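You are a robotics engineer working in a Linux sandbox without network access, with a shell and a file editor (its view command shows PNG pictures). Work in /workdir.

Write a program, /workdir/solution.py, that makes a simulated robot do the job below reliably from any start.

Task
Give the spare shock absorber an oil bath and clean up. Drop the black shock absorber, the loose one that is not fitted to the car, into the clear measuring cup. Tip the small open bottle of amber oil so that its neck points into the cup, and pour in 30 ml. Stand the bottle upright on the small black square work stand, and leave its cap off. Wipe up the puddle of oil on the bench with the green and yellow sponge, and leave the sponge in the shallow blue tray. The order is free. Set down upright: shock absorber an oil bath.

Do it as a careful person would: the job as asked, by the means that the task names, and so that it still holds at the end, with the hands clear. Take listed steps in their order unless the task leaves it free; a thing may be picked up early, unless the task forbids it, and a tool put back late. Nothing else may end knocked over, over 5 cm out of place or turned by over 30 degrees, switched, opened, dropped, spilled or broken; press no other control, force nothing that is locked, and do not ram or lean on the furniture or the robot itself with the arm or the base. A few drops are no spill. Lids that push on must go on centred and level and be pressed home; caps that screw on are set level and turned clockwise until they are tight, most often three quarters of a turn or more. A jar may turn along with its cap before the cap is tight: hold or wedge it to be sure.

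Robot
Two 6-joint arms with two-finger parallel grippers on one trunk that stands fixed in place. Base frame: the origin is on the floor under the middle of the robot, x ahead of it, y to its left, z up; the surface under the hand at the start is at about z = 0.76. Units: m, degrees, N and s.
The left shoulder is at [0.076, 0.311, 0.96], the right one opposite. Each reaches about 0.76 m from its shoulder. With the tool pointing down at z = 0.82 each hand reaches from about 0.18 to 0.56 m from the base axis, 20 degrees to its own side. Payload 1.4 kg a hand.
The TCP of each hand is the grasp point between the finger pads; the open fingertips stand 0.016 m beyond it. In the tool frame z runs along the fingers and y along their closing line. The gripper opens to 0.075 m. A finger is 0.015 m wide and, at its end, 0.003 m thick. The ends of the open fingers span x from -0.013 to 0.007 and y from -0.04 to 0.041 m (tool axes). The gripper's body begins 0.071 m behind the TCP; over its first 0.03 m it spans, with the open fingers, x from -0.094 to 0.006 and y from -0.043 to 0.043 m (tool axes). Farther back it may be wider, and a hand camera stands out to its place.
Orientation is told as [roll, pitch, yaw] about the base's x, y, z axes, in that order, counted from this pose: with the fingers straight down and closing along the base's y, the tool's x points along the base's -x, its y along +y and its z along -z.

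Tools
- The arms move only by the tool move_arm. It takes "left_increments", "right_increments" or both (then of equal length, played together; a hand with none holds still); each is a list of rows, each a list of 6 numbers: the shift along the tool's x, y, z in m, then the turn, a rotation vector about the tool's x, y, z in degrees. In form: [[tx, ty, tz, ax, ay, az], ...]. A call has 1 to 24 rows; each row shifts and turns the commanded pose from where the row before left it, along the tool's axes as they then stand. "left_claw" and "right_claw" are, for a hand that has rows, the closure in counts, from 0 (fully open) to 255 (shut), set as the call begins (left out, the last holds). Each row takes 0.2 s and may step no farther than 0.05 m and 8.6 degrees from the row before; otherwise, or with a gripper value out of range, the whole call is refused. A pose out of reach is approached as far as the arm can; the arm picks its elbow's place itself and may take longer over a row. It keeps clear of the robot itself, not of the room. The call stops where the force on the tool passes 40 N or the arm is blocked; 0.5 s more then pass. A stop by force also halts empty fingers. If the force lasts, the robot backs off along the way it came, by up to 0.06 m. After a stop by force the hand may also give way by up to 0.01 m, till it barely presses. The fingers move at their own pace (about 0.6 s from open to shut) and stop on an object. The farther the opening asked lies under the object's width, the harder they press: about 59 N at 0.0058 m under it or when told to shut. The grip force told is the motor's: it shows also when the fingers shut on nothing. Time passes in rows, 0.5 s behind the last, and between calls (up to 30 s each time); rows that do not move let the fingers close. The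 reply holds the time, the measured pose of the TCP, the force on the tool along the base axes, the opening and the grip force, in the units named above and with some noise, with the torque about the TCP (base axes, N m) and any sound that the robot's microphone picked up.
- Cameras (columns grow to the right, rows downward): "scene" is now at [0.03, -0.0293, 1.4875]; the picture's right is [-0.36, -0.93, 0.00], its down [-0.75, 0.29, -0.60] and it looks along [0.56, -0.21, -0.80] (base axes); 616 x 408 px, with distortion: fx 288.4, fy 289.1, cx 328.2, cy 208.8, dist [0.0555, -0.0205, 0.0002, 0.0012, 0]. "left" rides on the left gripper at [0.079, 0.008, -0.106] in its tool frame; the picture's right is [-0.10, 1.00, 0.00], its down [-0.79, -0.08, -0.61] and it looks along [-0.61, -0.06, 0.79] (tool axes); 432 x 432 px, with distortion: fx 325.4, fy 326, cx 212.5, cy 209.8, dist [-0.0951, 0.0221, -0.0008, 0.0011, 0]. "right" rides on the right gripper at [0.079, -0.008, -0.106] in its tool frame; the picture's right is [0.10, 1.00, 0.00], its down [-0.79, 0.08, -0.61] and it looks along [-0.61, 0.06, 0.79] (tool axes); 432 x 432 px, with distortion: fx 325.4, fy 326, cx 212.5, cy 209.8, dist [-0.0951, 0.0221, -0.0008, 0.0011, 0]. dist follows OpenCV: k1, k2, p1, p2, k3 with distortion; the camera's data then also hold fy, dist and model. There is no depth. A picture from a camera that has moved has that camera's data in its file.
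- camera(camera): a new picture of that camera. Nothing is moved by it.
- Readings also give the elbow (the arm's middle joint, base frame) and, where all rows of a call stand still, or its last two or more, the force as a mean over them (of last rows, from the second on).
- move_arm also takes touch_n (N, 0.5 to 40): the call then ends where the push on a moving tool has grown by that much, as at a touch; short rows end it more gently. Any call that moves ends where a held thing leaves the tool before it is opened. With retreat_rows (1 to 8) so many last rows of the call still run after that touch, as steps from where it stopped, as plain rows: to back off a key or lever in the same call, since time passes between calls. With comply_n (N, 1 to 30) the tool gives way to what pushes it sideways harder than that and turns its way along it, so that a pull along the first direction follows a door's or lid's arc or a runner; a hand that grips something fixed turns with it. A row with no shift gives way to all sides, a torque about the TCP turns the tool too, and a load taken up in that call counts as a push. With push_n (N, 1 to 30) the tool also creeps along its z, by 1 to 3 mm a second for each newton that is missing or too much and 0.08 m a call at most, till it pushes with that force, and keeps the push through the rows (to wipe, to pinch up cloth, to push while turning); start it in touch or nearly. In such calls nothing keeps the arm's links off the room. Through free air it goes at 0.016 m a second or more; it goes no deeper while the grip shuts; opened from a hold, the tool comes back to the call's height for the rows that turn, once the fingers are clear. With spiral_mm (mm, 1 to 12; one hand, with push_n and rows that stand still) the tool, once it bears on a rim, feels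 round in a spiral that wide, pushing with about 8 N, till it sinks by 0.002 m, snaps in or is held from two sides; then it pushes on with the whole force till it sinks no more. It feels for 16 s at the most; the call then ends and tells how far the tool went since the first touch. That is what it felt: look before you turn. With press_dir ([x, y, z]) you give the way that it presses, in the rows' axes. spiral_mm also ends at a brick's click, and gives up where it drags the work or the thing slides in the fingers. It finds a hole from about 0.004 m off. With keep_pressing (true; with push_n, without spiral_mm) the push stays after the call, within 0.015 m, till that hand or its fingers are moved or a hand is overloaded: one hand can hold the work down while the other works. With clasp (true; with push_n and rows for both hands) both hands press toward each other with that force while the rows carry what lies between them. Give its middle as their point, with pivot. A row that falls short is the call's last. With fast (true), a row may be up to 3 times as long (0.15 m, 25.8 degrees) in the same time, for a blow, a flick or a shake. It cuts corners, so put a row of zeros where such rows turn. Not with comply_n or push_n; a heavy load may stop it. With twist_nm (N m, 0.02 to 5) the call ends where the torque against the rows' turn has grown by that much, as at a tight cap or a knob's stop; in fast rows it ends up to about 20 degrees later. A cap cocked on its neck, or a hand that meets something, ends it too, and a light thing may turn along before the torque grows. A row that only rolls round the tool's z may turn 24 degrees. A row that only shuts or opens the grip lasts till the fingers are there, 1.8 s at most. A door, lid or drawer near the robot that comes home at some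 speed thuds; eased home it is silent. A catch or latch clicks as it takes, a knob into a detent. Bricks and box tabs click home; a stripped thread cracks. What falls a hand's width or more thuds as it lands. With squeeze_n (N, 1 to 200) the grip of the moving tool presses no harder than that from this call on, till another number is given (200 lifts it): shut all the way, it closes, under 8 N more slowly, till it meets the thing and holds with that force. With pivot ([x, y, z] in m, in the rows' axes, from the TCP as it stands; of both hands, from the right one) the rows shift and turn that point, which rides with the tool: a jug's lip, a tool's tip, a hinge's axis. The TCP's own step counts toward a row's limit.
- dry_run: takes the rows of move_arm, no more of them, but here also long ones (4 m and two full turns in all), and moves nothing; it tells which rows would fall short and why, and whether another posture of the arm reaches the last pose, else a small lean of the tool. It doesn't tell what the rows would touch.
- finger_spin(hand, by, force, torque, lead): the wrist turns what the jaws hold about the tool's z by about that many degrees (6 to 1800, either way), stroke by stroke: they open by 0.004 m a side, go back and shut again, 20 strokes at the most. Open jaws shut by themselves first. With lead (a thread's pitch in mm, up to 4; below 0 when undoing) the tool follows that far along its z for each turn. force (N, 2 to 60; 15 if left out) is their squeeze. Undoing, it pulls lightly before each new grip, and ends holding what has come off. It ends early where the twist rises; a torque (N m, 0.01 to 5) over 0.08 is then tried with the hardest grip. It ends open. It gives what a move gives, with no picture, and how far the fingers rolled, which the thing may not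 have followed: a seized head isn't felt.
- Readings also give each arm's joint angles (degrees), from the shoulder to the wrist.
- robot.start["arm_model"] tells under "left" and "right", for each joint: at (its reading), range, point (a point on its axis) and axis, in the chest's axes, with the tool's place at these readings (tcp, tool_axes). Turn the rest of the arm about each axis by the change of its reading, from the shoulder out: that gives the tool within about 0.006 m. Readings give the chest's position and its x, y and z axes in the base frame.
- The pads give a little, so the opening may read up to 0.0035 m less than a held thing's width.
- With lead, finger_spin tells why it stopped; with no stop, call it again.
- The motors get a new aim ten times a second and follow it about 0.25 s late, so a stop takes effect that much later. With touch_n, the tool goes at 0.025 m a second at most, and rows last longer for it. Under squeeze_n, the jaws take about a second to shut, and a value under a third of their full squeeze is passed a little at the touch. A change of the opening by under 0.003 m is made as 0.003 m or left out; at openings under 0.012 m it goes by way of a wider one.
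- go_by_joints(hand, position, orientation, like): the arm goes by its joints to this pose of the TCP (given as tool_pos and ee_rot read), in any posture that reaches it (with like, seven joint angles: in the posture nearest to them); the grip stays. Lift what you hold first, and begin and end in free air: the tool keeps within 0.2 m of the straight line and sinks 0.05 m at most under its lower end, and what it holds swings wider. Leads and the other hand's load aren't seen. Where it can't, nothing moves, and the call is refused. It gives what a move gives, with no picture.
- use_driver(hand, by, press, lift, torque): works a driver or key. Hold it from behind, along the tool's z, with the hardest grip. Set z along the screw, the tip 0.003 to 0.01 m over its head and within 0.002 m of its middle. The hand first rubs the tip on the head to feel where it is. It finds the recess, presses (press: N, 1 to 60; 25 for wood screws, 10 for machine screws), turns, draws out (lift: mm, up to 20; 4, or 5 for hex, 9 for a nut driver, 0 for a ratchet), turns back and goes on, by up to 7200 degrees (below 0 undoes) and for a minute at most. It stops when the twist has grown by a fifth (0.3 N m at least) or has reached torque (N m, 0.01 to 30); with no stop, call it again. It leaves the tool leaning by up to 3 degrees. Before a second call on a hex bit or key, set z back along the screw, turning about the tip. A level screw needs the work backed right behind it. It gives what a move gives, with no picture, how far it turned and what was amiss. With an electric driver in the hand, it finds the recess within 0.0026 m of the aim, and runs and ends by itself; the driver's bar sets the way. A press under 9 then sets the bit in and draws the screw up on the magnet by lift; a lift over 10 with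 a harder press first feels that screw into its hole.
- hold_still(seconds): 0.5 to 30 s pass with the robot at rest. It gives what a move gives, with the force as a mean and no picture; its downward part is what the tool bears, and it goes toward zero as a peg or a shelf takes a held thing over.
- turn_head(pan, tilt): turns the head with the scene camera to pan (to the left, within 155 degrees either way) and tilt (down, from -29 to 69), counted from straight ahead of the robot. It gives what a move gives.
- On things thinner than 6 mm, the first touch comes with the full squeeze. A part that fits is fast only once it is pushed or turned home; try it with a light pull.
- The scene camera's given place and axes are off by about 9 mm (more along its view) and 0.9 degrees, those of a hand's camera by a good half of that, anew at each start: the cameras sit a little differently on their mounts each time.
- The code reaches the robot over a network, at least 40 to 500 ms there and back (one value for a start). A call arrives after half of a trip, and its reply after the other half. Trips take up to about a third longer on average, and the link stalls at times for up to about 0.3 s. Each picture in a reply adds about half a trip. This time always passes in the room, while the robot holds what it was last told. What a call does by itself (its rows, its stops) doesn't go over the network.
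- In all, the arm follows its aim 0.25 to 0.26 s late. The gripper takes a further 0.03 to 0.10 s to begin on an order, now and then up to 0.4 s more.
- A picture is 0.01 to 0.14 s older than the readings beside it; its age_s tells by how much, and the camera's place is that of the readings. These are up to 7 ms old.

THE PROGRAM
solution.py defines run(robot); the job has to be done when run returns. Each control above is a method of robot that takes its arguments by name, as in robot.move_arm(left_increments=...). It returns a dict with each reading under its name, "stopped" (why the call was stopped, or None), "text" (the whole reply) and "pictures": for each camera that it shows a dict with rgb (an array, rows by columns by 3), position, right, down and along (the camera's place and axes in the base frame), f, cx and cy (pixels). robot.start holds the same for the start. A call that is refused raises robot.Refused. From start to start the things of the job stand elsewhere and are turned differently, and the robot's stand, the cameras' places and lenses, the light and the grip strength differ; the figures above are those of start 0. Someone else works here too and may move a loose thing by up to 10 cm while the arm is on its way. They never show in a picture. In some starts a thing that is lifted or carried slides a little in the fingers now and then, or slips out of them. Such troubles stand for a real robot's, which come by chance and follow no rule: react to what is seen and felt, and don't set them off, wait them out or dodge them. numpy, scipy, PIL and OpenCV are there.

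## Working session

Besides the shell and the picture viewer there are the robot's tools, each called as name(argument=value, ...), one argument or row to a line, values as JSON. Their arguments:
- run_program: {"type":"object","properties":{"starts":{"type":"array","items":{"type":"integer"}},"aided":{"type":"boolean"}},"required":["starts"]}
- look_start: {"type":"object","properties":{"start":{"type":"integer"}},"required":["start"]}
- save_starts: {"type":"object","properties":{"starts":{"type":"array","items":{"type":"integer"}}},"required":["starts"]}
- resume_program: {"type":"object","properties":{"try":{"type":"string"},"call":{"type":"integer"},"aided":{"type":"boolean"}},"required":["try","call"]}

Start 0 reads:
t: 0.0
left_tool_pos: [0.2537, 0.4693, 1.03]
left_ee_rot: [0.9, -0.1, 0.2]
left_contact_force: [0.3, -0.1, -0.6]
left_ft_torque: [-0.01, 0.02, 0.04]
left_opening: 0.075
left_grip_force: 0.1
left_joint angles: [-35.1, 4.8, 0.0, 88.2, 86.5, 90.7, -34.8]
left_elbow: [0.094, 0.3241, 1.223]
right_tool_pos: [0.3962, -0.3006, 0.8844]
right_ee_rot: [-0.4, 0.2, 0.4]
right_contact_force: [0.0, 0.7, -0.6]
right_ft_torque: [-0.02, -0.02, 0.01]
right_opening: 0.075
right_grip_force: 0.0
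right_joint angles: [0.1, 26.8, 0.0, 93.3, 60.1, 90.4, -0.3]
right_elbow: [0.199, -0.2999, 1.1961]
chest position: [-0.0001, 0.0, 0.9602]
chest axes: [[1.0, 0.0, 0.0], [0.0, 1.0, 0.0], [0.0, 0.0, 1.0]]
head pan, tilt: [-21.1, 53.3]
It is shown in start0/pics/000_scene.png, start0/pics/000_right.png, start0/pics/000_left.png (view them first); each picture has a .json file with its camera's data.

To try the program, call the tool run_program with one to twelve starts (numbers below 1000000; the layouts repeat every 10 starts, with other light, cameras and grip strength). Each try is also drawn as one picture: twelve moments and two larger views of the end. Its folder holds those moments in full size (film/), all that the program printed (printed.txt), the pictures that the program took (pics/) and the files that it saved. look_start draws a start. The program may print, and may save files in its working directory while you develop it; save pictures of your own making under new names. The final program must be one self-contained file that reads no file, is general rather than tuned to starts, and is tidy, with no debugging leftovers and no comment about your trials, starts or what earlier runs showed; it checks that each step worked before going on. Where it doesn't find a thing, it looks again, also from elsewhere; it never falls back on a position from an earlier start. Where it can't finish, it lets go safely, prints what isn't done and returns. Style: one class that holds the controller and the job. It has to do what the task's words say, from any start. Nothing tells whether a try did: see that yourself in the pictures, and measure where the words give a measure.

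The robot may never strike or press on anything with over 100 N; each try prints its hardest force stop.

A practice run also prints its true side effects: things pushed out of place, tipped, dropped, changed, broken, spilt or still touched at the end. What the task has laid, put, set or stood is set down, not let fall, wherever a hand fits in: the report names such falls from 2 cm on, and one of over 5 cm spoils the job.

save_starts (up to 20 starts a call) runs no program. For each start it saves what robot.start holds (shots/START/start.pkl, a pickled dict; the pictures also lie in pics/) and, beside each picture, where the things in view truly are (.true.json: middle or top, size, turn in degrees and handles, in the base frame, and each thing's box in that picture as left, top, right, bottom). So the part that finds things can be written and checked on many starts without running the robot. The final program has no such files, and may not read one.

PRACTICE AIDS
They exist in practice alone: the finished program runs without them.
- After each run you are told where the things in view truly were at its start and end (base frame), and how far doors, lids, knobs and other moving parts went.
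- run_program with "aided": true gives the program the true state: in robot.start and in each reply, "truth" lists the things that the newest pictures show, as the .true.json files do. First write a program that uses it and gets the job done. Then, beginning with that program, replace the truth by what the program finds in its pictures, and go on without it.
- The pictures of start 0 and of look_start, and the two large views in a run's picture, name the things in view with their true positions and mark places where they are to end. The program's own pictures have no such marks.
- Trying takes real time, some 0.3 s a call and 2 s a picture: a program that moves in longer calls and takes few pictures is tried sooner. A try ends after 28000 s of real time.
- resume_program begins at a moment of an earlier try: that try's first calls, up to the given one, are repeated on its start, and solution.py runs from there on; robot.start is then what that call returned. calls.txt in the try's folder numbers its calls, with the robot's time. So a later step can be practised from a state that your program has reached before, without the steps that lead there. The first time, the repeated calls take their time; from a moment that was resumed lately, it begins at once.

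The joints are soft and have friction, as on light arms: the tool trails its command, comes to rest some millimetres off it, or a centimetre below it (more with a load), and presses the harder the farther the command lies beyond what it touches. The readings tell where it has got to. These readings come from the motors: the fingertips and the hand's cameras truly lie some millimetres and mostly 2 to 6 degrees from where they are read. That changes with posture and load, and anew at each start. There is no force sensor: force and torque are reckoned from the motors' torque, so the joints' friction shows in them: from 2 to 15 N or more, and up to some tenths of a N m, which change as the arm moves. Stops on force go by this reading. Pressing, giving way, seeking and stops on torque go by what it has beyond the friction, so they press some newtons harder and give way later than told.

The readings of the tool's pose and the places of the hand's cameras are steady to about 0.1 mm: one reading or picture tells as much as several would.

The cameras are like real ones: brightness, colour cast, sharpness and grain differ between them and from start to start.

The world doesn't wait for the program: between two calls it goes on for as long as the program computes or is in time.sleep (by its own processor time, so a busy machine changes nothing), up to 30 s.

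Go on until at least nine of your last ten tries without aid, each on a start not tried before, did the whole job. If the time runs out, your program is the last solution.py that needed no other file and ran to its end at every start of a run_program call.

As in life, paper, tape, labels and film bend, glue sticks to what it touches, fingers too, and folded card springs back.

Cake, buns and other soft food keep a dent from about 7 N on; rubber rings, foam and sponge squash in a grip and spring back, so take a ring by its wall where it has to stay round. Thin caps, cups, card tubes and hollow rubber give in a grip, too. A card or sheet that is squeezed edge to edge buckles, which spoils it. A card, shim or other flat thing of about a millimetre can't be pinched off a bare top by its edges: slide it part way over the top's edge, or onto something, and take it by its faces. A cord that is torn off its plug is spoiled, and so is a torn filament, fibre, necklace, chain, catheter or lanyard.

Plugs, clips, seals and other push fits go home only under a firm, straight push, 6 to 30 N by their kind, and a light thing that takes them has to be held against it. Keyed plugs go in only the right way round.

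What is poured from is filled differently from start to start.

```bash
cd /workdir; ls -laR . | head -50; cat start0/pics/*.json; nproc; free -g; python3 --version; pip list 2>/dev/null
```

```text
.:
total 16
drwxr-xr-x  4 agent agent 4096 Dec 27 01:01 .
drwxr-xr-x 22 root  root  4096 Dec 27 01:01 ..
drwxr-xr-x  2 agent agent 4096 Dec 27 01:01 pics
drwxr-xr-x  3 agent agent 4096 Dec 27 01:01 start0

./pics:
total 8
drwxr-xr-x 2 agent agent 4096 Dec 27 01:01 .
drwxr-xr-x 4 agent agent 4096 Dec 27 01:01 ..

./start0:
total 12
drwxr-xr-x 3 agent agent 4096 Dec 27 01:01 .
drwxr-xr-x 4 agent agent 4096 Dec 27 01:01 ..
drwxr-xr-x 2 agent agent 4096 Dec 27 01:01 pics

./start0/pics:
total 856
drwxr-xr-x 2 agent agent   4096 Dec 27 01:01 .
drwxr-xr-x 3 agent agent   4096 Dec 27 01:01 ..
-rw-r--r-- 1 agent agent    276 Jan  1  1970 000_left.json
-rw-r--r-- 1 agent agent 259508 Jan  1  1970 000_left.png
-rw-r--r-- 1 agent agent    279 Jan  1  1970 000_right.json
-rw-r--r-- 1 agent agent 227244 Jan  1  1970 000_right.png
-rw-r--r-- 1 agent agent    275 Jan  1  1970 000_scene.json
-rw-r--r-- 1 agent agent 362952 Jan  1  1970 000_scene.png
{"position": [0.1741, 0.4744, 1.1371], "right": [0.0941, 0.9955, 0.0161], "down": [0.7871, -0.0842, 0.611], "along": [0.6096, -0.0449, -0.7915], "f": 325.4, "cx": 212.5, "cy": 209.8, "fy": 326.0, "dist": [-0.0951, 0.0221, -0.0008, 0.0011, 0], "model": "radial", "age_s": 0.03}{"position": [0.3166, -0.3086, 0.9914], "right": [-0.1038, 0.9946, -0.0066], "down": [0.7896, 0.0865, 0.6075], "along": [0.6049, 0.0578, -0.7942], "f": 325.4, "cx": 212.5, "cy": 209.8, "fy": 326.0, "dist": [-0.0951, 0.0221, -0.0008, 0.0011, 0], "model": "radial", "age_s": 0.028}{"position": [0.03, -0.0293, 1.4875], "right": [-0.3595, -0.9331, 0.0], "down": [-0.7484, 0.2884,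 -0.5973], "along": [0.5574, -0.2148, -0.802], "f": 288.4, "cx": 328.2, "cy": 208.8, "fy": 289.1, "dist": [0.0555, -0.0205, 0.0002, 0.0012, 0], "model": "radial", "age_s": 0.029}2
               total        used        free      shared  buff/cache   available
Mem:               3           0           3           0           0           3
Swap:              0           0           0
Python 3.13.15
```

View /workdir/start0/pics/000_scene.png

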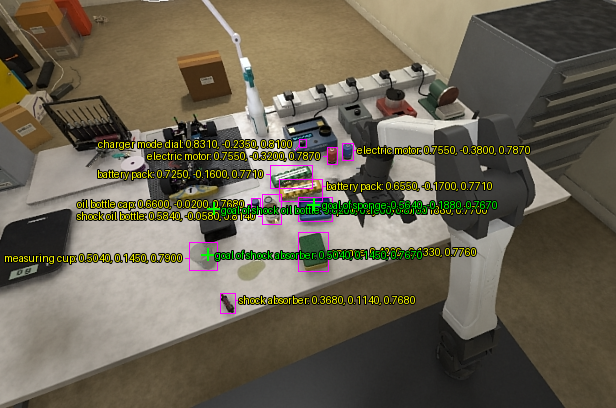

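View /workdir/start0/pics/000_right.png

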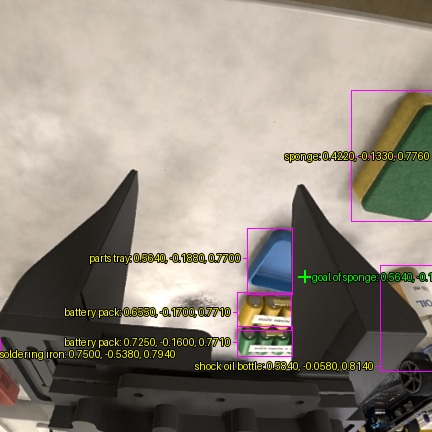

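View /workdir/start0/pics/000_left.png

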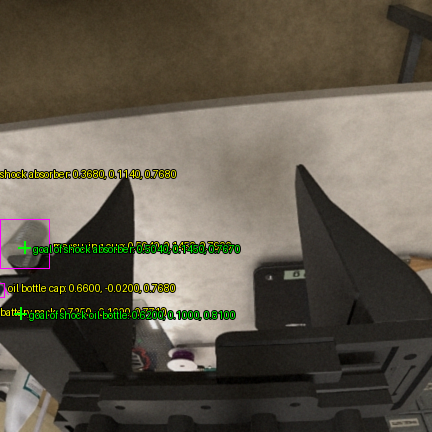

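save_starts(
  starts=[0,1,2,3,4,5,6,7,8,9,10,11,12,13,14,15,16,17,18,19],
)

```text
shots/0: start.pkl, pics/000_scene.true.json, pics/000_right.true.json, pics/000_left.true.json
shots/1: start.pkl, pics/000_scene.true.json, pics/000_right.true.json, pics/000_left.true.json
shots/2: start.pkl, pics/000_scene.true.json, pics/000_right.true.json, pics/000_left.true.json
shots/3: start.pkl, pics/000_scene.true.json, pics/000_right.true.json, pics/000_left.true.json
shots/4: start.pkl, pics/000_scene.true.json, pics/000_right.true.json, pics/000_left.true.json
shots/5: start.pkl, pics/000_scene.true.json, pics/000_right.true.json, pics/000_left.true.json
shots/6: start.pkl, pics/000_scene.true.json, pics/000_right.true.json, pics/000_left.true.json
shots/7: start.pkl, pics/000_scene.true.json, pics/000_right.true.json, pics/000_left.true.json
shots/8: start.pkl, pics/000_scene.true.json, pics/000_right.true.json, pics/000_left.true.json
shots/9: start.pkl, pics/000_scene.true.json, pics/000_right.true.json, pics/000_left.true.json
shots/10: start.pkl, pics/000_scene.true.json, pics/000_right.true.json, pics/000_left.true.json
shots/11: start.pkl, pics/000_scene.true.json, pics/000_right.true.json, pics/000_left.true.json
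shots/12: start.pkl, pics/000_scene.true.json, pics/000_right.true.json, pics/000_left.true.json
shots/13: start.pkl, pics/000_scene.true.json, pics/000_right.true.json, pics/000_left.true.json
shots/14: start.pkl, pics/000_scene.true.json, pics/000_right.true.json, pics/000_left.true.json
shots/15: start.pkl, pics/000_scene.true.json, pics/000_right.true.json, pics/000_left.true.json
shots/16: start.pkl, pics/000_scene.true.json, pics/000_right.true.json, pics/000_left.true.json
shots/17: start.pkl, pics/000_scene.true.json, pics/000_right.true.json, pics/000_left.true.json
shots/18: start.pkl, pics/000_scene.true.json, pics/000_right.true.json, pics/000_left.true.json
shots/19: start.pkl, pics/000_scene.true.json, pics/000_right.true.json, pics/000_left.true.json
```

```bash
cd /workdir; ls shots/0 shots/0/pics; cat shots/0/pics/000_scene.true.json; echo; python3 -c "
import pickle
d=pickle.load(open('shots/0/start.pkl','rb'))
for k,v in d.items():
    if k=='pictures':
        for c,p in v.items():
            print(c,{a:(b if a!='rgb' else b.shape) for a,b in p.items()})
    else: print(k,':',v)
"; python3 -c "import numpy,scipy,cv2,PIL;print(numpy.__version__,scipy.__version__,cv2.__version__,PIL.__version__)"; python3 -c "import matplotlib"; python3 -c "import torch"; python3 -c "import sklearn"; which gcc g++ cc
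```

```text
shots/0:
pics
start.pkl

shots/0/pics:
000_left.json
000_left.png
000_left.true.json
000_right.json
000_right.png
000_right.true.json
000_scene.json
000_scene.png
000_scene.true.json
{"time_s": 0.0, "things": [{"name": "shock absorber", "centre": [0.368, 0.114, 0.768], "size": [0.061, 0.022, 0.016], "yaw": 28.0, "tilt": 0, "foot_top_z": [0.76, 0.776], "box": [220, 293, 235, 313]}, {"name": "measuring cup", "centre": [0.504, 0.145, 0.79], "size": [0.058, 0.057, 0.06], "yaw": 62.0, "tilt": 0, "foot_top_z": [0.76, 0.82], "box": [189, 242, 217, 270]}, {"name": "shock oil bottle", "centre": [0.584, -0.058, 0.814], "size": [0.044, 0.044, 0.108], "yaw": -125.0, "tilt": 0, "foot_top_z": [0.76, 0.868], "box": [262, 194, 281, 224]}, {"name": "car work stand", "top": [0.62, 0.1, 0.81], "size": [0.1, 0.08], "yaw": 180.0}, {"name": "sponge", "centre": [0.422, -0.133, 0.776], "corners": [[0.47, -0.108, 0.763], [0.381, -0.098, 0.763], [0.374, -0.158, 0.777], [0.463, -0.168, 0.789]], "top_z": 0.792, "box": [298, 232, 328, 271]}, {"name": "parts tray", "centre": [0.564, -0.188, 0.77], "size": [0.1, 0.075, 0.02], "yaw": 76.0, "tilt": 0, "foot_top_z": [0.76, 0.78], "box": [298, 197, 332, 221]}, {"name": "battery pack", "centre": [0.655, -0.17, 0.771], "size": [0.137, 0.046, 0.023], "yaw": -94.0, "tilt": 0, "foot_top_z": [0.76, 0.783], "box": [279, 179, 322, 201]}, {"name": "electric motor", "centre": [0.755, -0.32, 0.787], "size": [0.036, 0.036, 0.054], "yaw": -90.0, "tilt": 0, "foot_top_z": [0.76, 0.814], "box": [327, 147, 337, 164]}, {"name": "battery pack", "centre": [0.725, -0.16, 0.771], "size": [0.137, 0.046, 0.023], "yaw": -87.0, "tilt": 0, "foot_top_z": [0.76, 0.783], "box": [270, 165, 312, 188]}, {"name": "electric motor", "centre": [0.755, -0.38, 0.787], "size": [0.036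, 0.036, 0.054], "yaw": -90.0, "tilt": 0, "foot_top_z": [0.76, 0.814], "box": [342, 143, 353, 160]}, {"name": "oil bottle cap", "centre": [0.66, -0.02, 0.768], "size": [0.024, 0.024, 0.016], "yaw": -90.0, "tilt": 0, "foot_top_z": [0.76, 0.776], "box": [251, 198, 260, 207]}, {"name": "charger mode dial", "centre": [0.831, -0.235, 0.81], "handles": [[0.831, -0.235, 0.812]], "moves": "turns", "axis": [0.0, 0.0, -1.0], "pivot": [0.831, -0.235, 0.802], "now": 0.0, "shut_open": [0.0, 120.0], "box": [299, 139, 306, 147]}, {"name": "soldering iron", "centre": [0.75, -0.538, 0.794], "size": [0.196, 0.021, 0.021], "yaw": -90.0, "tilt": 0, "foot_top_z": [0.784, 0.805]}]}
stopped : None
text : t: 0.0
left_tool_pos: [0.2537, 0.4693, 1.03]
left_ee_rot: [0.9, -0.1, 0.2]
left_contact_force: [0.3, -0.1, -0.6]
left_ft_torque: [-0.01, 0.02, 0.04]
left_opening: 0.075
left_grip_force: 0.1
left_joint angles: [-35.1, 4.8, 0.0, 88.2, 86.5, 90.7, -34.8]
left_elbow: [0.094, 0.3241, 1.223]
right_tool_pos: [0.3962, -0.3006, 0.8844]
right_ee_rot: [-0.4, 0.2, 0.4]
right_contact_force: [0.0, 0.7, -0.6]
right_ft_torque: [-0.02, -0.02, 0.01]
right_opening: 0.075
right_grip_force: 0.0
right_joint angles: [0.1, 26.8, 0.0, 93.3, 60.1, 90.4, -0.3]
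right_elbow: [0.199, -0.2999, 1.1961]
chest position: [-0.0001, 0.0, 0.9602]
chest axes: [[1.0, 0.0, 0.0], [0.0, 1.0, 0.0], [0.0, 0.0, 1.0]]
head pan, tilt: [-21.1, 53.3]
t : 0.0
left_tool_pos : [0.2537, 0.4693, 1.03]
left_ee_rot : [0.9, -0.1, 0.2]
left_contact_force : [0.3, -0.1, -0.6]
left_ft_torque : [-0.01, 0.02, 0.04]
left_opening : 0.075
left_grip_force : 0.1
left_joint angles : [-35.1, 4.8, 0.0, 88.2, 86.5, 90.7, -34.8]
left_elbow : [0.094, 0.3241, 1.223]
right_tool_pos : [0.3962, -0.3006, 0.8844]
right_ee_rot : [-0.4, 0.2, 0.4]
right_contact_force : [0.0, 0.7, -0.6]
right_ft_torque : [-0.02, -0.02, 0.01]
right_opening : 0.075
right_grip_force : 0.0
right_joint angles : [0.1, 26.8, 0.0, 93.3, 60.1, 90.4, -0.3]
right_elbow : [0.199, -0.2999, 1.1961]
chest position : [-0.0001, 0.0, 0.9602]
chest axes : [[1.0, 0.0, 0.0], [0.0, 1.0, 0.0], [0.0, 0.0, 1.0]]
head pan, tilt : [-21.1, 53.3]
scene {'position': array([ 0.03  , -0.0293,  1.4875]), 'right': array([-0.3595, -0.9331,  0.    ]), 'down': array([-0.7484,  0.2884, -0.5973]), 'along': array([ 0.5574, -0.2148, -0.802 ]), 'f': 288.4, 'cx': 328.2, 'cy': 208.8, 'fy': 289.1, 'dist': array([ 0.0555, -0.0205,  0.0002,  0.0012,  0.    ]), 'model': 'radial', 'age_s': 0.029, 'rgb': (408, 616, 3)}
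right {'position': array([ 0.3166, -0.3086,  0.9914]), 'right': array([-0.1038,  0.9946, -0.0066]), 'down': array([0.7896, 0.0865, 0.6075]), 'along': array([ 0.6049,  0.0578, -0.7942]), 'f': 325.4, 'cx': 212.5, 'cy': 209.8, 'fy': 326.0, 'dist': array([-0.0951,  0.0221, -0.0008,  0.0011,  0.    ]), 'model': 'radial', 'age_s': 0.028, 'rgb': (432, 432, 3)}
left {'position': array([0.1741, 0.4744, 1.1371]), 'right': array([0.0941, 0.9955, 0.0161]), 'down': array([ 0.7871, -0.0842,  0.611 ]), 'along': array([ 0.6096, -0.0449, -0.7915]), 'f': 325.4, 'cx': 212.5, 'cy': 209.8, 'fy': 326.0, 'dist': array([-0.0951,  0.0221, -0.0008,  0.0011,  0.    ]), 'model': 'radial', 'age_s': 0.03, 'rgb': (432, 432, 3)}
arm_model : {'left': {'at': [-35.05, 4.78, 0.0, 88.16, 86.5, 90.72, -34.84], 'range': [[-148.0, 173.0], [-88.0, 118.0], [0.0, 0.0], [2.0, 175.0], [-88.0, 88.0], [2.0, 178.0], [-118.0, 118.0]], 'point': [[0.06, 0.3, -0.0409], [0.0764, 0.3115, 0.0], [0.0764, 0.3115, 0.0], [0.0944, 0.3241, 0.2631], [0.2972, 0.4664, 0.3105], [0.3301, 0.4895, 0.2369], [0.2978, 0.4674, 0.2012]], 'axis': [[0.0, 0.0, -1.0], [-0.5744, 0.8186, 0.0], [0.0, 0.0, 0.0], [-0.5744, 0.8186, 0.0], [-0.5744, 0.8186, 0.0], [0.8186, 0.5743, 0.0098], [-0.0008, -0.0159, 0.9999]], 'slides': [False, False, False, False, False, False, False], 'tcp': [0.2539, 0.4693, 0.0701], 'tool_axes': [[-1.0, -0.0038, -0.0009], [-0.0038, 0.9999, 0.0159], [0.0008, 0.0159, -0.9999]]}, 'right': {'at': [0.12, 26.85, 0.0, 93.29, 60.11, 90.41, -0.27], 'range': [[-148.0, 173.0], [-88.0, 118.0], [0.0, 0.0], [2.0, 175.0], [-88.0, 88.0], [2.0, 178.0], [-118.0, 118.0]], 'point': [[0.06, -0.3, -0.0409], [0.08, -0.2999, 0.0], [0.08, -0.2999, 0.0], [0.1992, -0.2997, 0.2355], [0.4412, -0.2992, 0.1644], [0.4804, -0.2991, 0.0903], [0.4408, -0.2994, 0.0551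]], 'axis': [[0.0, 0.0, 1.0], [-0.0021, 1.0, 0.0], [0.0, 0.0, 0.0], [-0.0021, 1.0, 0.0], [-0.0021, 1.0, 0.0], [-1.0, -0.0021, 0.0043], [-0.0043, -0.0072, -1.0]], 'slides': [False, False, False, False, False, False, False], 'tcp': [0.3962, -0.3007, -0.0757], 'tool_axes': [[-1.0, -0.0068, 0.0043], [-0.0068, 1.0, -0.0072], [-0.0043, -0.0072, -1.0]]}}
2.3.5 1.16.1 4.12.0 12.3.0Traceback (most recent call last):
  File "<string>", line 1, in <module>
    import matplotlib
ModuleNotFoundError: No module named 'matplotlib'
Traceback (most recent call last):
  File "<string>", line 1, in <module>
    import torch
ModuleNotFoundError: No module named 'torch'
Traceback (most recent call last):
  File "<string>", line 1, in <module>
    import sklearn
ModuleNotFoundError: No module named 'sklearn'
which: no gcc in (/usr/local/sbin:/usr/local/bin:/usr/sbin:/usr/bin:/sbin:/bin)
which: no g++ in (/usr/local/sbin:/usr/local/bin:/usr/sbin:/usr/bin:/sbin:/bin)
which: no cc in (/usr/local/sbin:/usr/local/bin:/usr/sbin:/usr/bin:/sbin:/bin)
```

```bash
cd /workdir; mkdir -p tmp; cat > tmp/mont.py <<'E'
import sys,cv2,numpy as np
def mont(files,cols,out,scale=1,crop=None,labels=None):
    ims=[]
    for i,f in enumerate(files):
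        im=cv2.imread(f) if isinstance(f,str) else f.copy()
        if crop: im=im[crop[1]:crop[3],crop[0]:crop[2]]
        im=cv2.resize(im,None,fx=scale,fy=scale,interpolation=cv2.INTER_CUBIC if scale>1 else cv2.INTER_AREA)
        lab=labels[i] if labels else (f[-28:] if isinstance(f,str) else str(i))
        cv2.putText(im,lab,(4,14),cv2.FONT_HERSHEY_SIMPLEX,0.45,(0,255,255),1)
        ims.append(im)
    h=max(i.shape[0] for i in ims);w=max(i.shape[1] for i in ims)
    rows=(len(ims)+cols-1)//cols
    M=np.zeros((rows*h,cols*w,3),np.uint8)
    for i,im in enumerate(ims):
        M[i//cols*h:i//cols*h+im.shape[0],i%cols*w:i%cols*w+im.shape[1]]=im
    cv2.imwrite(out,M)
if __name__=='__main__':
    mont(sys.argv[4:],int(sys.argv[2]),sys.argv[1],float(sys.argv[3]))
E
python3 tmp/mont.py tmp/a.png 3 1 shots/{0,1,2,3,4,5,6,7,8}/pics/000_scene.png
python3 - <<'E'
import json,pickle
for s in range(20):
    d=pickle.load(open(f'shots/{s}/start.pkl','rb'))
    print('start',s,d['left_tool_pos'],d['right_tool_pos'],d['chest position'],d['head pan, tilt'], d['pictures']['scene']['f'], d['pictures']['left']['f'])
    T={}
    for c in ['scene','left','right']:
        for t in json.load(open(f'shots/{s}/pics/000_{c}.true.json'))['things']:
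            T.setdefault(t['name'],t)
    for n in ['shock absorber','measuring cup','shock oil bottle','car work stand','sponge','parts tray','oil bottle cap']:
        t=T.get(n)
        if t: print('   ',n,t.get('centre',t.get('top')),t.get('size'),t.get('yaw'),t.get('foot_top_z'))
E
```

```text
start 0 [0.2537, 0.4693, 1.03] [0.3962, -0.3006, 0.8844] [-0.0001, 0.0, 0.9602] [-21.1, 53.3] 288.4 325.4
    shock absorber [0.368, 0.114, 0.768] [0.061, 0.022, 0.016] 28.0 [0.76, 0.776]
    measuring cup [0.504, 0.145, 0.79] [0.058, 0.057, 0.06] 62.0 [0.76, 0.82]
    shock oil bottle [0.584, -0.058, 0.814] [0.044, 0.044, 0.108] -125.0 [0.76, 0.868]
    car work stand [0.62, 0.1, 0.81] [0.1, 0.08] 180.0 None
    sponge [0.422, -0.133, 0.776] None None None
    parts tray [0.564, -0.188, 0.77] [0.1, 0.075, 0.02] 76.0 [0.76, 0.78]
    oil bottle cap [0.66, -0.02, 0.768] [0.024, 0.024, 0.016] -90.0 [0.76, 0.776]
start 1 [0.2324, 0.4944, 1.0296] [0.3973, -0.3028, 0.8842] [-0.0, 0.0, 0.96] [20.7, 58.6] 311.4 325.4
    shock absorber [0.545, 0.268, 0.768] [0.061, 0.022, 0.016] -149.0 [0.76, 0.776]
    measuring cup [0.442, 0.188, 0.79] [0.058, 0.057, 0.06] 85.0 [0.76, 0.82]
    shock oil bottle [0.62, 0.008, 0.814] [0.044, 0.044, 0.108] 174.0 [0.76, 0.868]
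    car work stand [0.67, 0.15, 0.81] [0.1, 0.08] -180.0 None
    sponge [0.434, -0.069, 0.776] None None None
    parts tray [0.593, -0.101, 0.77] [0.1, 0.075, 0.02] -51.0 [0.76, 0.78]
start 2 [0.2382, 0.4844, 1.0293] [0.398, -0.3006, 0.8848] [-0.0002, -0.0003, 0.9599] [-8.2, 45.1] 287.2 325.4
    shock absorber [0.506, 0.197, 0.768] [0.061, 0.022, 0.016] -7.0 [0.76, 0.776]
    measuring cup [0.558, 0.275, 0.79] [0.058, 0.057, 0.06] 0.0 [0.76, 0.82]
    shock oil bottle [0.575, -0.028, 0.814] [0.044, 0.044, 0.108] 178.0 [0.76, 0.868]
    car work stand [0.67, 0.1, 0.81] [0.1, 0.08] 180.0 None
    sponge [0.421, -0.134, 0.776] None None None
    parts tray [0.549, -0.167, 0.77] [0.1, 0.075, 0.02] -51.0 [0.76, 0.78]
    oil bottle cap [0.71, -0.02, 0.768] [0.024, 0.024, 0.016] -90.0 [0.76, 0.776]
start 3 [0.2786, 0.1834, 1.0312] [0.2555, -0.0978, 1.0306] [0.0, -0.0, 0.9598] [8.5, 47.3] 275.5 325.4
    shock absorber [0.381, 0.145, 0.768] [0.061, 0.022, 0.016] 108.0 [0.76, 0.776]
    measuring cup [0.497, 0.216, 0.79] [0.058, 0.057, 0.06] -168.0 [0.76, 0.82]
    shock oil bottle [0.521, 0.111, 0.814] [0.044, 0.044, 0.108] -24.0 [0.76, 0.868]
    car work stand [0.62, 0.1, 0.81] [0.1, 0.08] 180.0 None
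    sponge [0.428, -0.181, 0.776] None None None
    parts tray [0.555, -0.15, 0.77] [0.1, 0.075, 0.02] -167.0 [0.76, 0.78]
start 4 [0.2589, 0.4658, 1.0291] [0.2543, -0.0963, 1.0307] [-0.0001, 0.0002, 0.9602] [18.5, 58.0] 249.8 325.4
    shock absorber [0.467, 0.166, 0.768] [0.061, 0.022, 0.016] 20.0 [0.76, 0.776]
    measuring cup [0.585, 0.138, 0.79] [0.058, 0.057, 0.06] -154.0 [0.76, 0.82]
    shock oil bottle [0.64, -0.057, 0.814] [0.044, 0.044, 0.108] -15.0 [0.76, 0.868]
    car work stand [0.72, 0.05, 0.81] [0.1, 0.08] 180.0 None
    sponge [0.466, -0.14, 0.776] None None None
    parts tray [0.621, -0.187, 0.77] [0.1, 0.075, 0.02] 110.0 [0.76, 0.78]
start 5 [0.3087, 0.245, 1.0317] [0.3991, -0.3019, 0.8845] [-0.0001, -0.0, 0.96] [-9.8, 43.3] 247.1 325.4
    shock absorber [0.473, 0.273, 0.768] [0.061, 0.022, 0.016] -126.0 [0.76, 0.776]
    measuring cup [0.614, 0.314, 0.79] [0.058, 0.057, 0.06] 127.0 [0.76, 0.82]
    shock oil bottle [0.655, 0.027, 0.814] [0.044, 0.044, 0.108] -92.0 [0.76, 0.868]
    car work stand [0.72, 0.15, 0.81] [0.1, 0.08] 180.0 None
    sponge [0.547, -0.027, 0.776] None None None
    parts tray [0.632, -0.148, 0.77] [0.1, 0.075, 0.02] 164.0 [0.76, 0.78]
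start 6 [0.2483, 0.111, 1.0317] [0.3937, -0.3007, 0.8843] [0.0, 0.0001, 0.9599] [-4.6, 52.1] 270.6 325.4
    shock absorber [0.466, 0.08, 0.768] [0.061, 0.022, 0.016] -9.0 [0.76, 0.776]
    measuring cup [0.569, 0.163, 0.79] [0.058, 0.057, 0.06] 62.0 [0.76, 0.82]
    shock oil bottle [0.652, -0.041, 0.814] [0.044, 0.044, 0.108] 143.0 [0.76, 0.868]
    car work stand [0.72, 0.05, 0.81] [0.1, 0.08] 180.0 None
    sponge [0.482, -0.202, 0.776] None None None
    parts tray [0.653, -0.199, 0.77] [0.1, 0.075, 0.02] 38.0 [0.76, 0.78]
    oil bottle cap [0.76, -0.07, 0.768] [0.024, 0.024, 0.016] -90.0 [0.76, 0.776]
start 7 [0.2502, 0.4727, 1.0283] [0.3982, -0.2996, 0.8846] [0.0002, 0.0, 0.9599] [2.6, 48.5] 302.6 325.4
    shock absorber [0.379, 0.201, 0.768] [0.061, 0.022, 0.016] 53.0 [0.76, 0.776]
    measuring cup [0.49, 0.159, 0.79] [0.058, 0.057, 0.06] -122.0 [0.76, 0.82]
    shock oil bottle [0.508, -0.114, 0.814] [0.044, 0.044, 0.108] -109.0 [0.76, 0.868]
    car work stand [0.62, 0.1, 0.81] [0.1, 0.08] 180.0 None
    sponge [0.389, -0.087, 0.776] None None None
    parts tray [0.458, -0.22, 0.77] [0.1, 0.075, 0.02] -108.0 [0.76, 0.78]
    oil bottle cap [0.66, -0.02, 0.768] [0.024, 0.024, 0.016] -90.0 [0.76, 0.776]
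start 8 [0.285, 0.1721, 1.0313] [0.3984, -0.3007, 0.8849] [0.0002, 0.0001, 0.9601] [3.2, 44.6] 278.5 325.4
    shock absorber [0.387, 0.299, 0.768] [0.061, 0.022, 0.016] -100.0 [0.76, 0.776]
    measuring cup [0.494, 0.248, 0.79] [0.058, 0.057, 0.06] -74.0 [0.76, 0.82]
    shock oil bottle [0.565, 0.025, 0.814] [0.044, 0.044, 0.108] -147.0 [0.76, 0.868]
    car work stand [0.62, 0.15, 0.81] [0.1, 0.08] 180.0 None
    sponge [0.436, -0.04, 0.776] None None None
    parts tray [0.52, -0.2, 0.77] [0.1, 0.075, 0.02] -157.0 [0.76, 0.78]
    oil bottle cap [0.66, 0.03, 0.768] [0.024, 0.024, 0.016] -90.0 [0.76, 0.776]
start 9 [0.295, 0.1573, 1.0303] [0.2433, -0.1224, 1.0313] [0.0001, 0.0001, 0.96] [-7.8, 49.0] 250.2 325.4
    shock absorber [0.436, 0.103, 0.768] [0.061, 0.022, 0.016] -36.0 [0.76, 0.776]
    measuring cup [0.537, 0.173, 0.79] [0.058, 0.057, 0.06] 72.0 [0.76, 0.82]
    shock oil bottle [0.635, -0.054, 0.814] [0.044, 0.044, 0.108] -162.0 [0.76, 0.868]
    car work stand [0.67, 0.05, 0.81] [0.1, 0.08] 180.0 None
    sponge [0.426, -0.165, 0.776] None None None
    parts tray [0.592, -0.305, 0.77] [0.1, 0.075, 0.02] 67.0 [0.76, 0.78]
start 10 [0.2489, 0.109, 1.0312] [0.3962, -0.3008, 0.8844] [0.0001, 0.0002, 0.96] [-9.0, 54.8] 260.5 325.4
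    shock absorber [0.368, 0.114, 0.768] [0.061, 0.022, 0.016] 28.0 [0.76, 0.776]
    measuring cup [0.504, 0.145, 0.79] [0.058, 0.057, 0.06] 62.0 [0.76, 0.82]
    shock oil bottle [0.584, -0.058, 0.814] [0.044, 0.044, 0.108] -125.0 [0.76, 0.868]
    car work stand [0.62, 0.1, 0.81] [0.1, 0.08] 180.0 None
    sponge [0.422, -0.133, 0.776] None None None
    parts tray [0.564, -0.188, 0.77] [0.1, 0.075, 0.02] 76.0 [0.76, 0.78]
    oil bottle cap [0.66, -0.02, 0.768] [0.024, 0.024, 0.016] -90.0 [0.76, 0.776]
start 11 [0.2326, 0.4944, 1.0294] [0.3971, -0.3025, 0.8844] [-0.0001, -0.0, 0.9599] [10.1, 62.2] 281.8 325.4
    shock absorber [0.545, 0.268, 0.768] [0.061, 0.022, 0.016] -149.0 [0.76, 0.776]
    measuring cup [0.442, 0.188, 0.79] [0.058, 0.057, 0.06] 85.0 [0.76, 0.82]
    shock oil bottle [0.62, 0.008, 0.814] [0.044, 0.044, 0.108] 174.0 [0.76, 0.868]
    car work stand [0.67, 0.15, 0.81] [0.1, 0.08] -180.0 None
    sponge [0.434, -0.069, 0.776] None None None
    parts tray [0.593, -0.101, 0.77] [0.1, 0.075, 0.02] -51.0 [0.76, 0.78]
start 12 [0.2405, 0.4883, 1.0304] [0.3979, -0.3008, 0.8849] [-0.0001, -0.0001, 0.9599] [-4.9, 62.0] 244.1 325.4
    shock absorber [0.506, 0.197, 0.768] [0.061, 0.022, 0.016] -7.0 [0.76, 0.776]
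    measuring cup [0.558, 0.275, 0.79] [0.058, 0.057, 0.06] 0.0 [0.76, 0.82]
    shock oil bottle [0.575, -0.028, 0.814] [0.044, 0.044, 0.108] 178.0 [0.76, 0.868]
    car work stand [0.67, 0.1, 0.81] [0.1, 0.08] 180.0 None
    sponge [0.421, -0.134, 0.776] None None None
    parts tray [0.549, -0.167, 0.77] [0.1, 0.075, 0.02] -51.0 [0.76, 0.78]
    oil bottle cap [0.71, -0.02, 0.768] [0.024, 0.024, 0.016] -90.0 [0.76, 0.776]
start 13 [0.2461, 0.1214, 1.0309] [0.3976, -0.2988, 0.8844] [-0.0001, 0.0, 0.9601] [-5.0, 46.9] 264.7 325.4
    shock absorber [0.381, 0.145, 0.768] [0.061, 0.022, 0.016] 108.0 [0.76, 0.776]
    measuring cup [0.497, 0.216, 0.79] [0.058, 0.057, 0.06] -168.0 [0.76, 0.82]
    shock oil bottle [0.521, 0.111, 0.814] [0.044, 0.044, 0.108] -24.0 [0.76, 0.868]
    car work stand [0.62, 0.1, 0.81] [0.1, 0.08] 180.0 None
    sponge [0.428, -0.181, 0.776] None None None
    parts tray [0.555, -0.15, 0.77] [0.1, 0.075, 0.02] -167.0 [0.76, 0.78]
    oil bottle cap [0.66, -0.02, 0.768] [0.024, 0.024, 0.016] -90.0 [0.76, 0.776]
start 14 [0.2577, 0.4649, 1.0225] [0.3971, -0.3, 0.8845] [0.0001, -0.0002, 0.9599] [8.5, 42.2] 268.5 325.4
    shock absorber [0.467, 0.166, 0.768] [0.061, 0.022, 0.016] 20.0 [0.76, 0.776]
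    measuring cup [0.585, 0.138, 0.79] [0.058, 0.057, 0.06] -154.0 [0.76, 0.82]
    shock oil bottle [0.64, -0.057, 0.814] [0.044, 0.044, 0.108] -15.0 [0.76, 0.868]
    car work stand [0.72, 0.05, 0.81] [0.1, 0.08] 180.0 None
    sponge [0.466, -0.14, 0.776] None None None
    parts tray [0.621, -0.187, 0.77] [0.1, 0.075, 0.02] 110.0 [0.76, 0.78]
    oil bottle cap [0.76, -0.07, 0.768] [0.024, 0.024, 0.016] -90.0 [0.76, 0.776]
start 15 [0.2255, 0.4993, 1.0307] [0.3989, -0.3006, 0.885] [0.0, -0.0001, 0.9602] [21.3, 42.4] 246.4 325.4
    shock absorber [0.473, 0.273, 0.768] [0.061, 0.022, 0.016] -126.0 [0.76, 0.776]
    measuring cup [0.614, 0.314, 0.79] [0.058, 0.057, 0.06] 127.0 [0.76, 0.82]
    shock oil bottle [0.655, 0.027, 0.814] [0.044, 0.044, 0.108] -92.0 [0.76, 0.868]
    car work stand [0.72, 0.15, 0.81] [0.1, 0.08] 180.0 None
    sponge [0.547, -0.027, 0.776] None None None
    parts tray [0.632, -0.148, 0.77] [0.1, 0.075, 0.02] 164.0 [0.76, 0.78]
start 16 [0.2454, 0.1188, 1.0312] [0.25, -0.109, 1.0308] [-0.0, 0.0001, 0.9599] [-1.1, 53.4] 325.1 325.4
    shock absorber [0.466, 0.08, 0.768] [0.061, 0.022, 0.016] -9.0 [0.76, 0.776]
    measuring cup [0.569, 0.163, 0.79] [0.058, 0.057, 0.06] 62.0 [0.76, 0.82]
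    shock oil bottle [0.652, -0.041, 0.814] [0.044, 0.044, 0.108] 143.0 [0.76, 0.868]
    car work stand [0.72, 0.05, 0.81] [0.1, 0.08] 180.0 None
    sponge [0.482, -0.202, 0.776] None None None
    parts tray [0.653, -0.199, 0.77] [0.1, 0.075, 0.02] 38.0 [0.76, 0.78]
start 17 [0.2854, 0.1708, 1.0317] [0.3979, -0.3026, 0.8847] [-0.0001, -0.0001, 0.9599] [6.4, 63.4] 326.3 325.4
    shock absorber [0.379, 0.201, 0.768] [0.061, 0.022, 0.016] 53.0 [0.76, 0.776]
    measuring cup [0.49, 0.159, 0.79] [0.058, 0.057, 0.06] -122.0 [0.76, 0.82]
    shock oil bottle [0.508, -0.114, 0.814] [0.044, 0.044, 0.108] -109.0 [0.76, 0.868]
    car work stand [0.62, 0.1, 0.81] [0.1, 0.08] 180.0 None
    sponge [0.389, -0.087, 0.776] None None None
    parts tray [0.458, -0.22, 0.77] [0.1, 0.075, 0.02] -108.0 [0.76, 0.78]
    oil bottle cap [0.66, -0.02, 0.768] [0.024, 0.024, 0.016] -90.0 [0.76, 0.776]
start 18 [0.3085, 0.2464, 1.0314] [0.3983, -0.3026, 0.8846] [-0.0001, 0.0002, 0.96] [-0.7, 52.5] 302.8 325.4
    shock absorber [0.387, 0.299, 0.768] [0.061, 0.022, 0.016] -100.0 [0.76, 0.776]
    measuring cup [0.494, 0.248, 0.79] [0.058, 0.057, 0.06] -74.0 [0.76, 0.82]
    shock oil bottle [0.565, 0.025, 0.814] [0.044, 0.044, 0.108] -147.0 [0.76, 0.868]
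    car work stand [0.62, 0.15, 0.81] [0.1, 0.08] 180.0 None
    sponge [0.436, -0.04, 0.776] None None None
    parts tray [0.52, -0.2, 0.77] [0.1, 0.075, 0.02] -157.0 [0.76, 0.78]
start 19 [0.2955, 0.1523, 1.0306] [0.2504, -0.1102, 1.031] [0.0001, -0.0002, 0.96] [-13.1, 63.0] 250.2 325.4
    shock absorber [0.436, 0.103, 0.768] [0.061, 0.022, 0.016] -36.0 [0.76, 0.776]
    measuring cup [0.537, 0.173, 0.79] [0.058, 0.057, 0.06] 72.0 [0.76, 0.82]
    shock oil bottle [0.635, -0.054, 0.814] [0.044, 0.044, 0.108] -162.0 [0.76, 0.868]
    car work stand [0.67, 0.05, 0.81] [0.1, 0.08] 180.0 None
    sponge [0.426, -0.165, 0.776] None None None
    parts tray [0.592, -0.305, 0.77] [0.1, 0.075, 0.02] 67.0 [0.76, 0.78]
```

View /workdir/tmp/a.png

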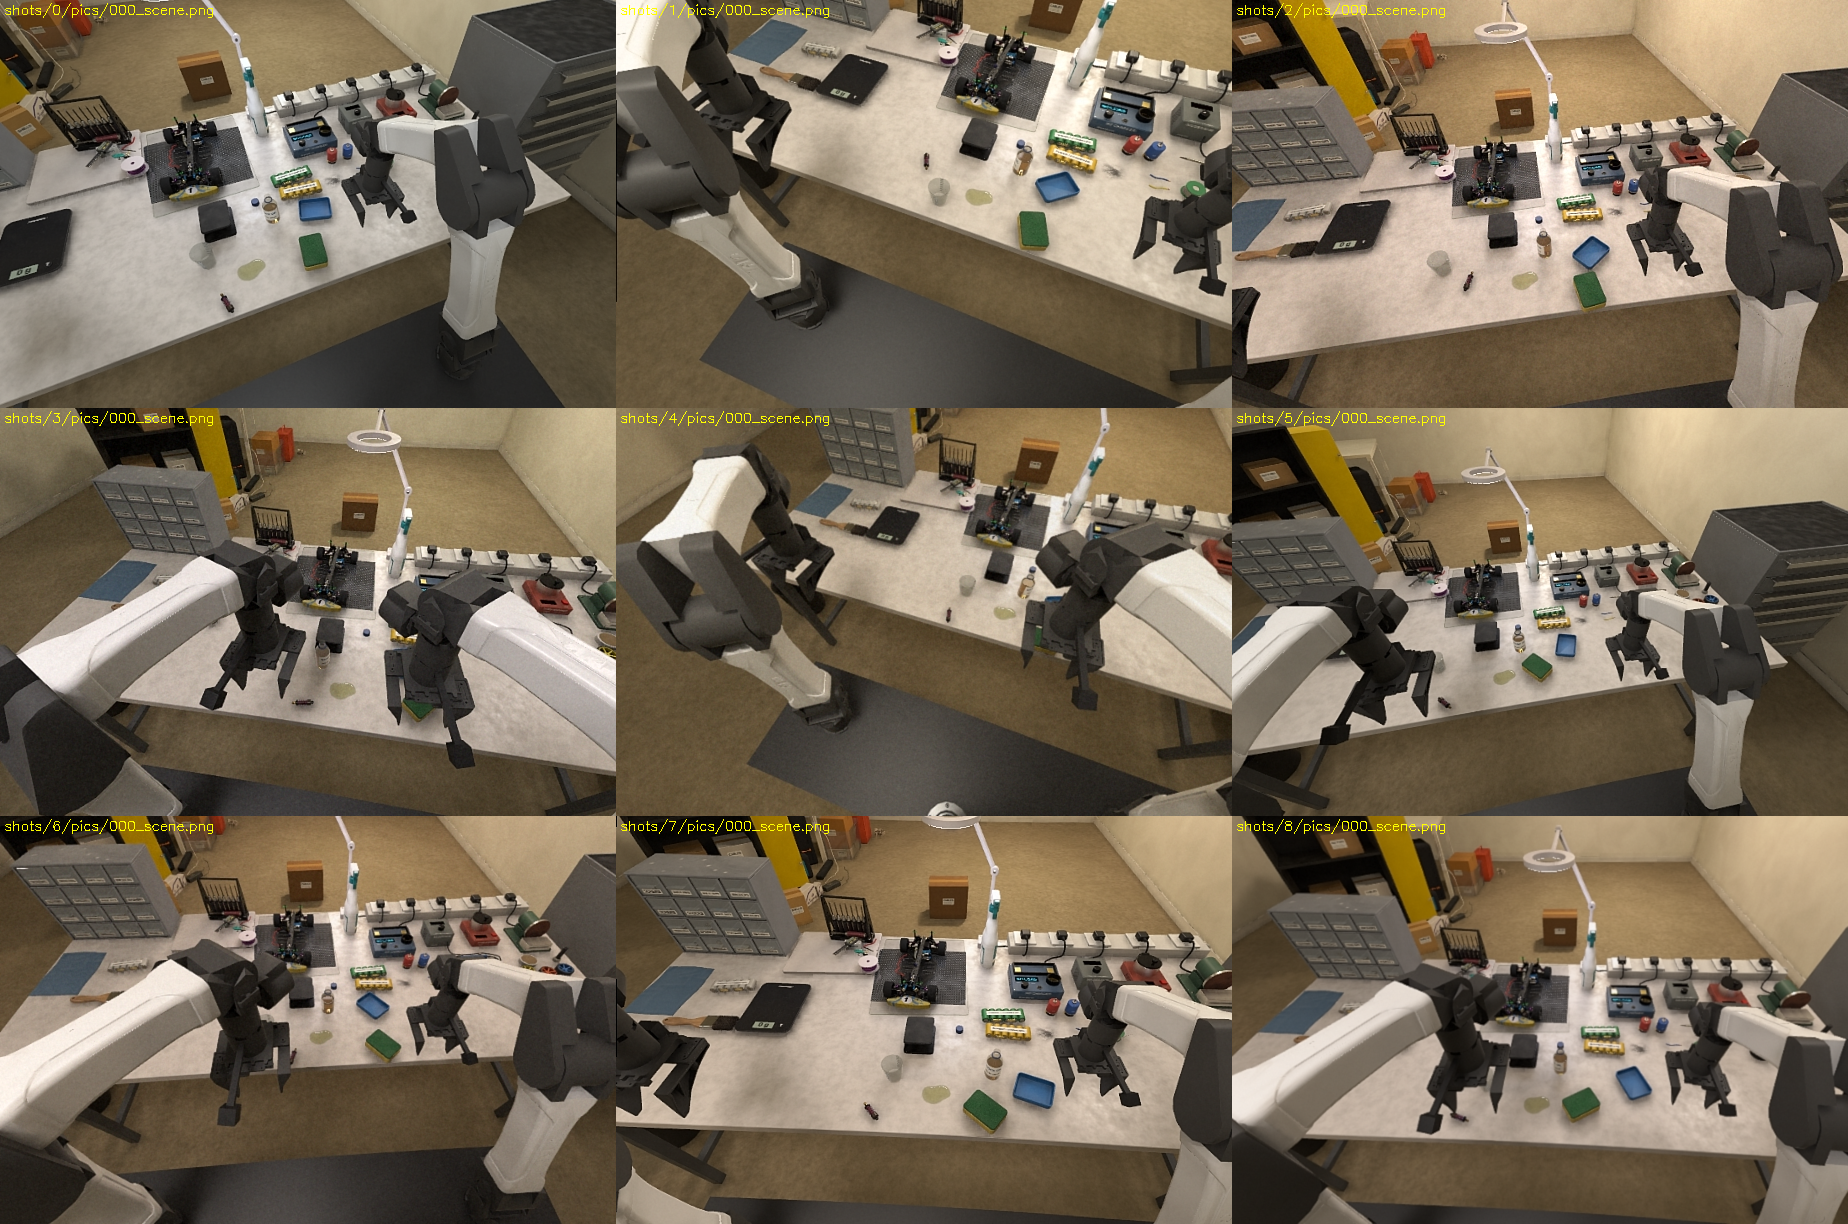

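```bash
cd /workdir; python3 - <<'E'
import cv2,sys
sys.path.insert(0,'tmp')
from mont import mont
a=cv2.imread('shots/7/pics/000_scene.png')[180:330,230:460]
b=cv2.imread('shots/1/pics/000_scene.png')[105:255,270:500]
c=cv2.imread('shots/0/pics/000_scene.png')[175:325,150:380]
d=cv2.imread('shots/2/pics/000_scene.png')[175:325,180:410]
mont([a,b,c,d],2,'tmp/a.png',4)
E
python3 tmp/mont.py tmp/b.png 4 1 shots/{3,6,8,9,10,13,16,19}/pics/000_left.png shots/{3,4,9,16}/pics/000_right.png
```

```text
(no output)
```

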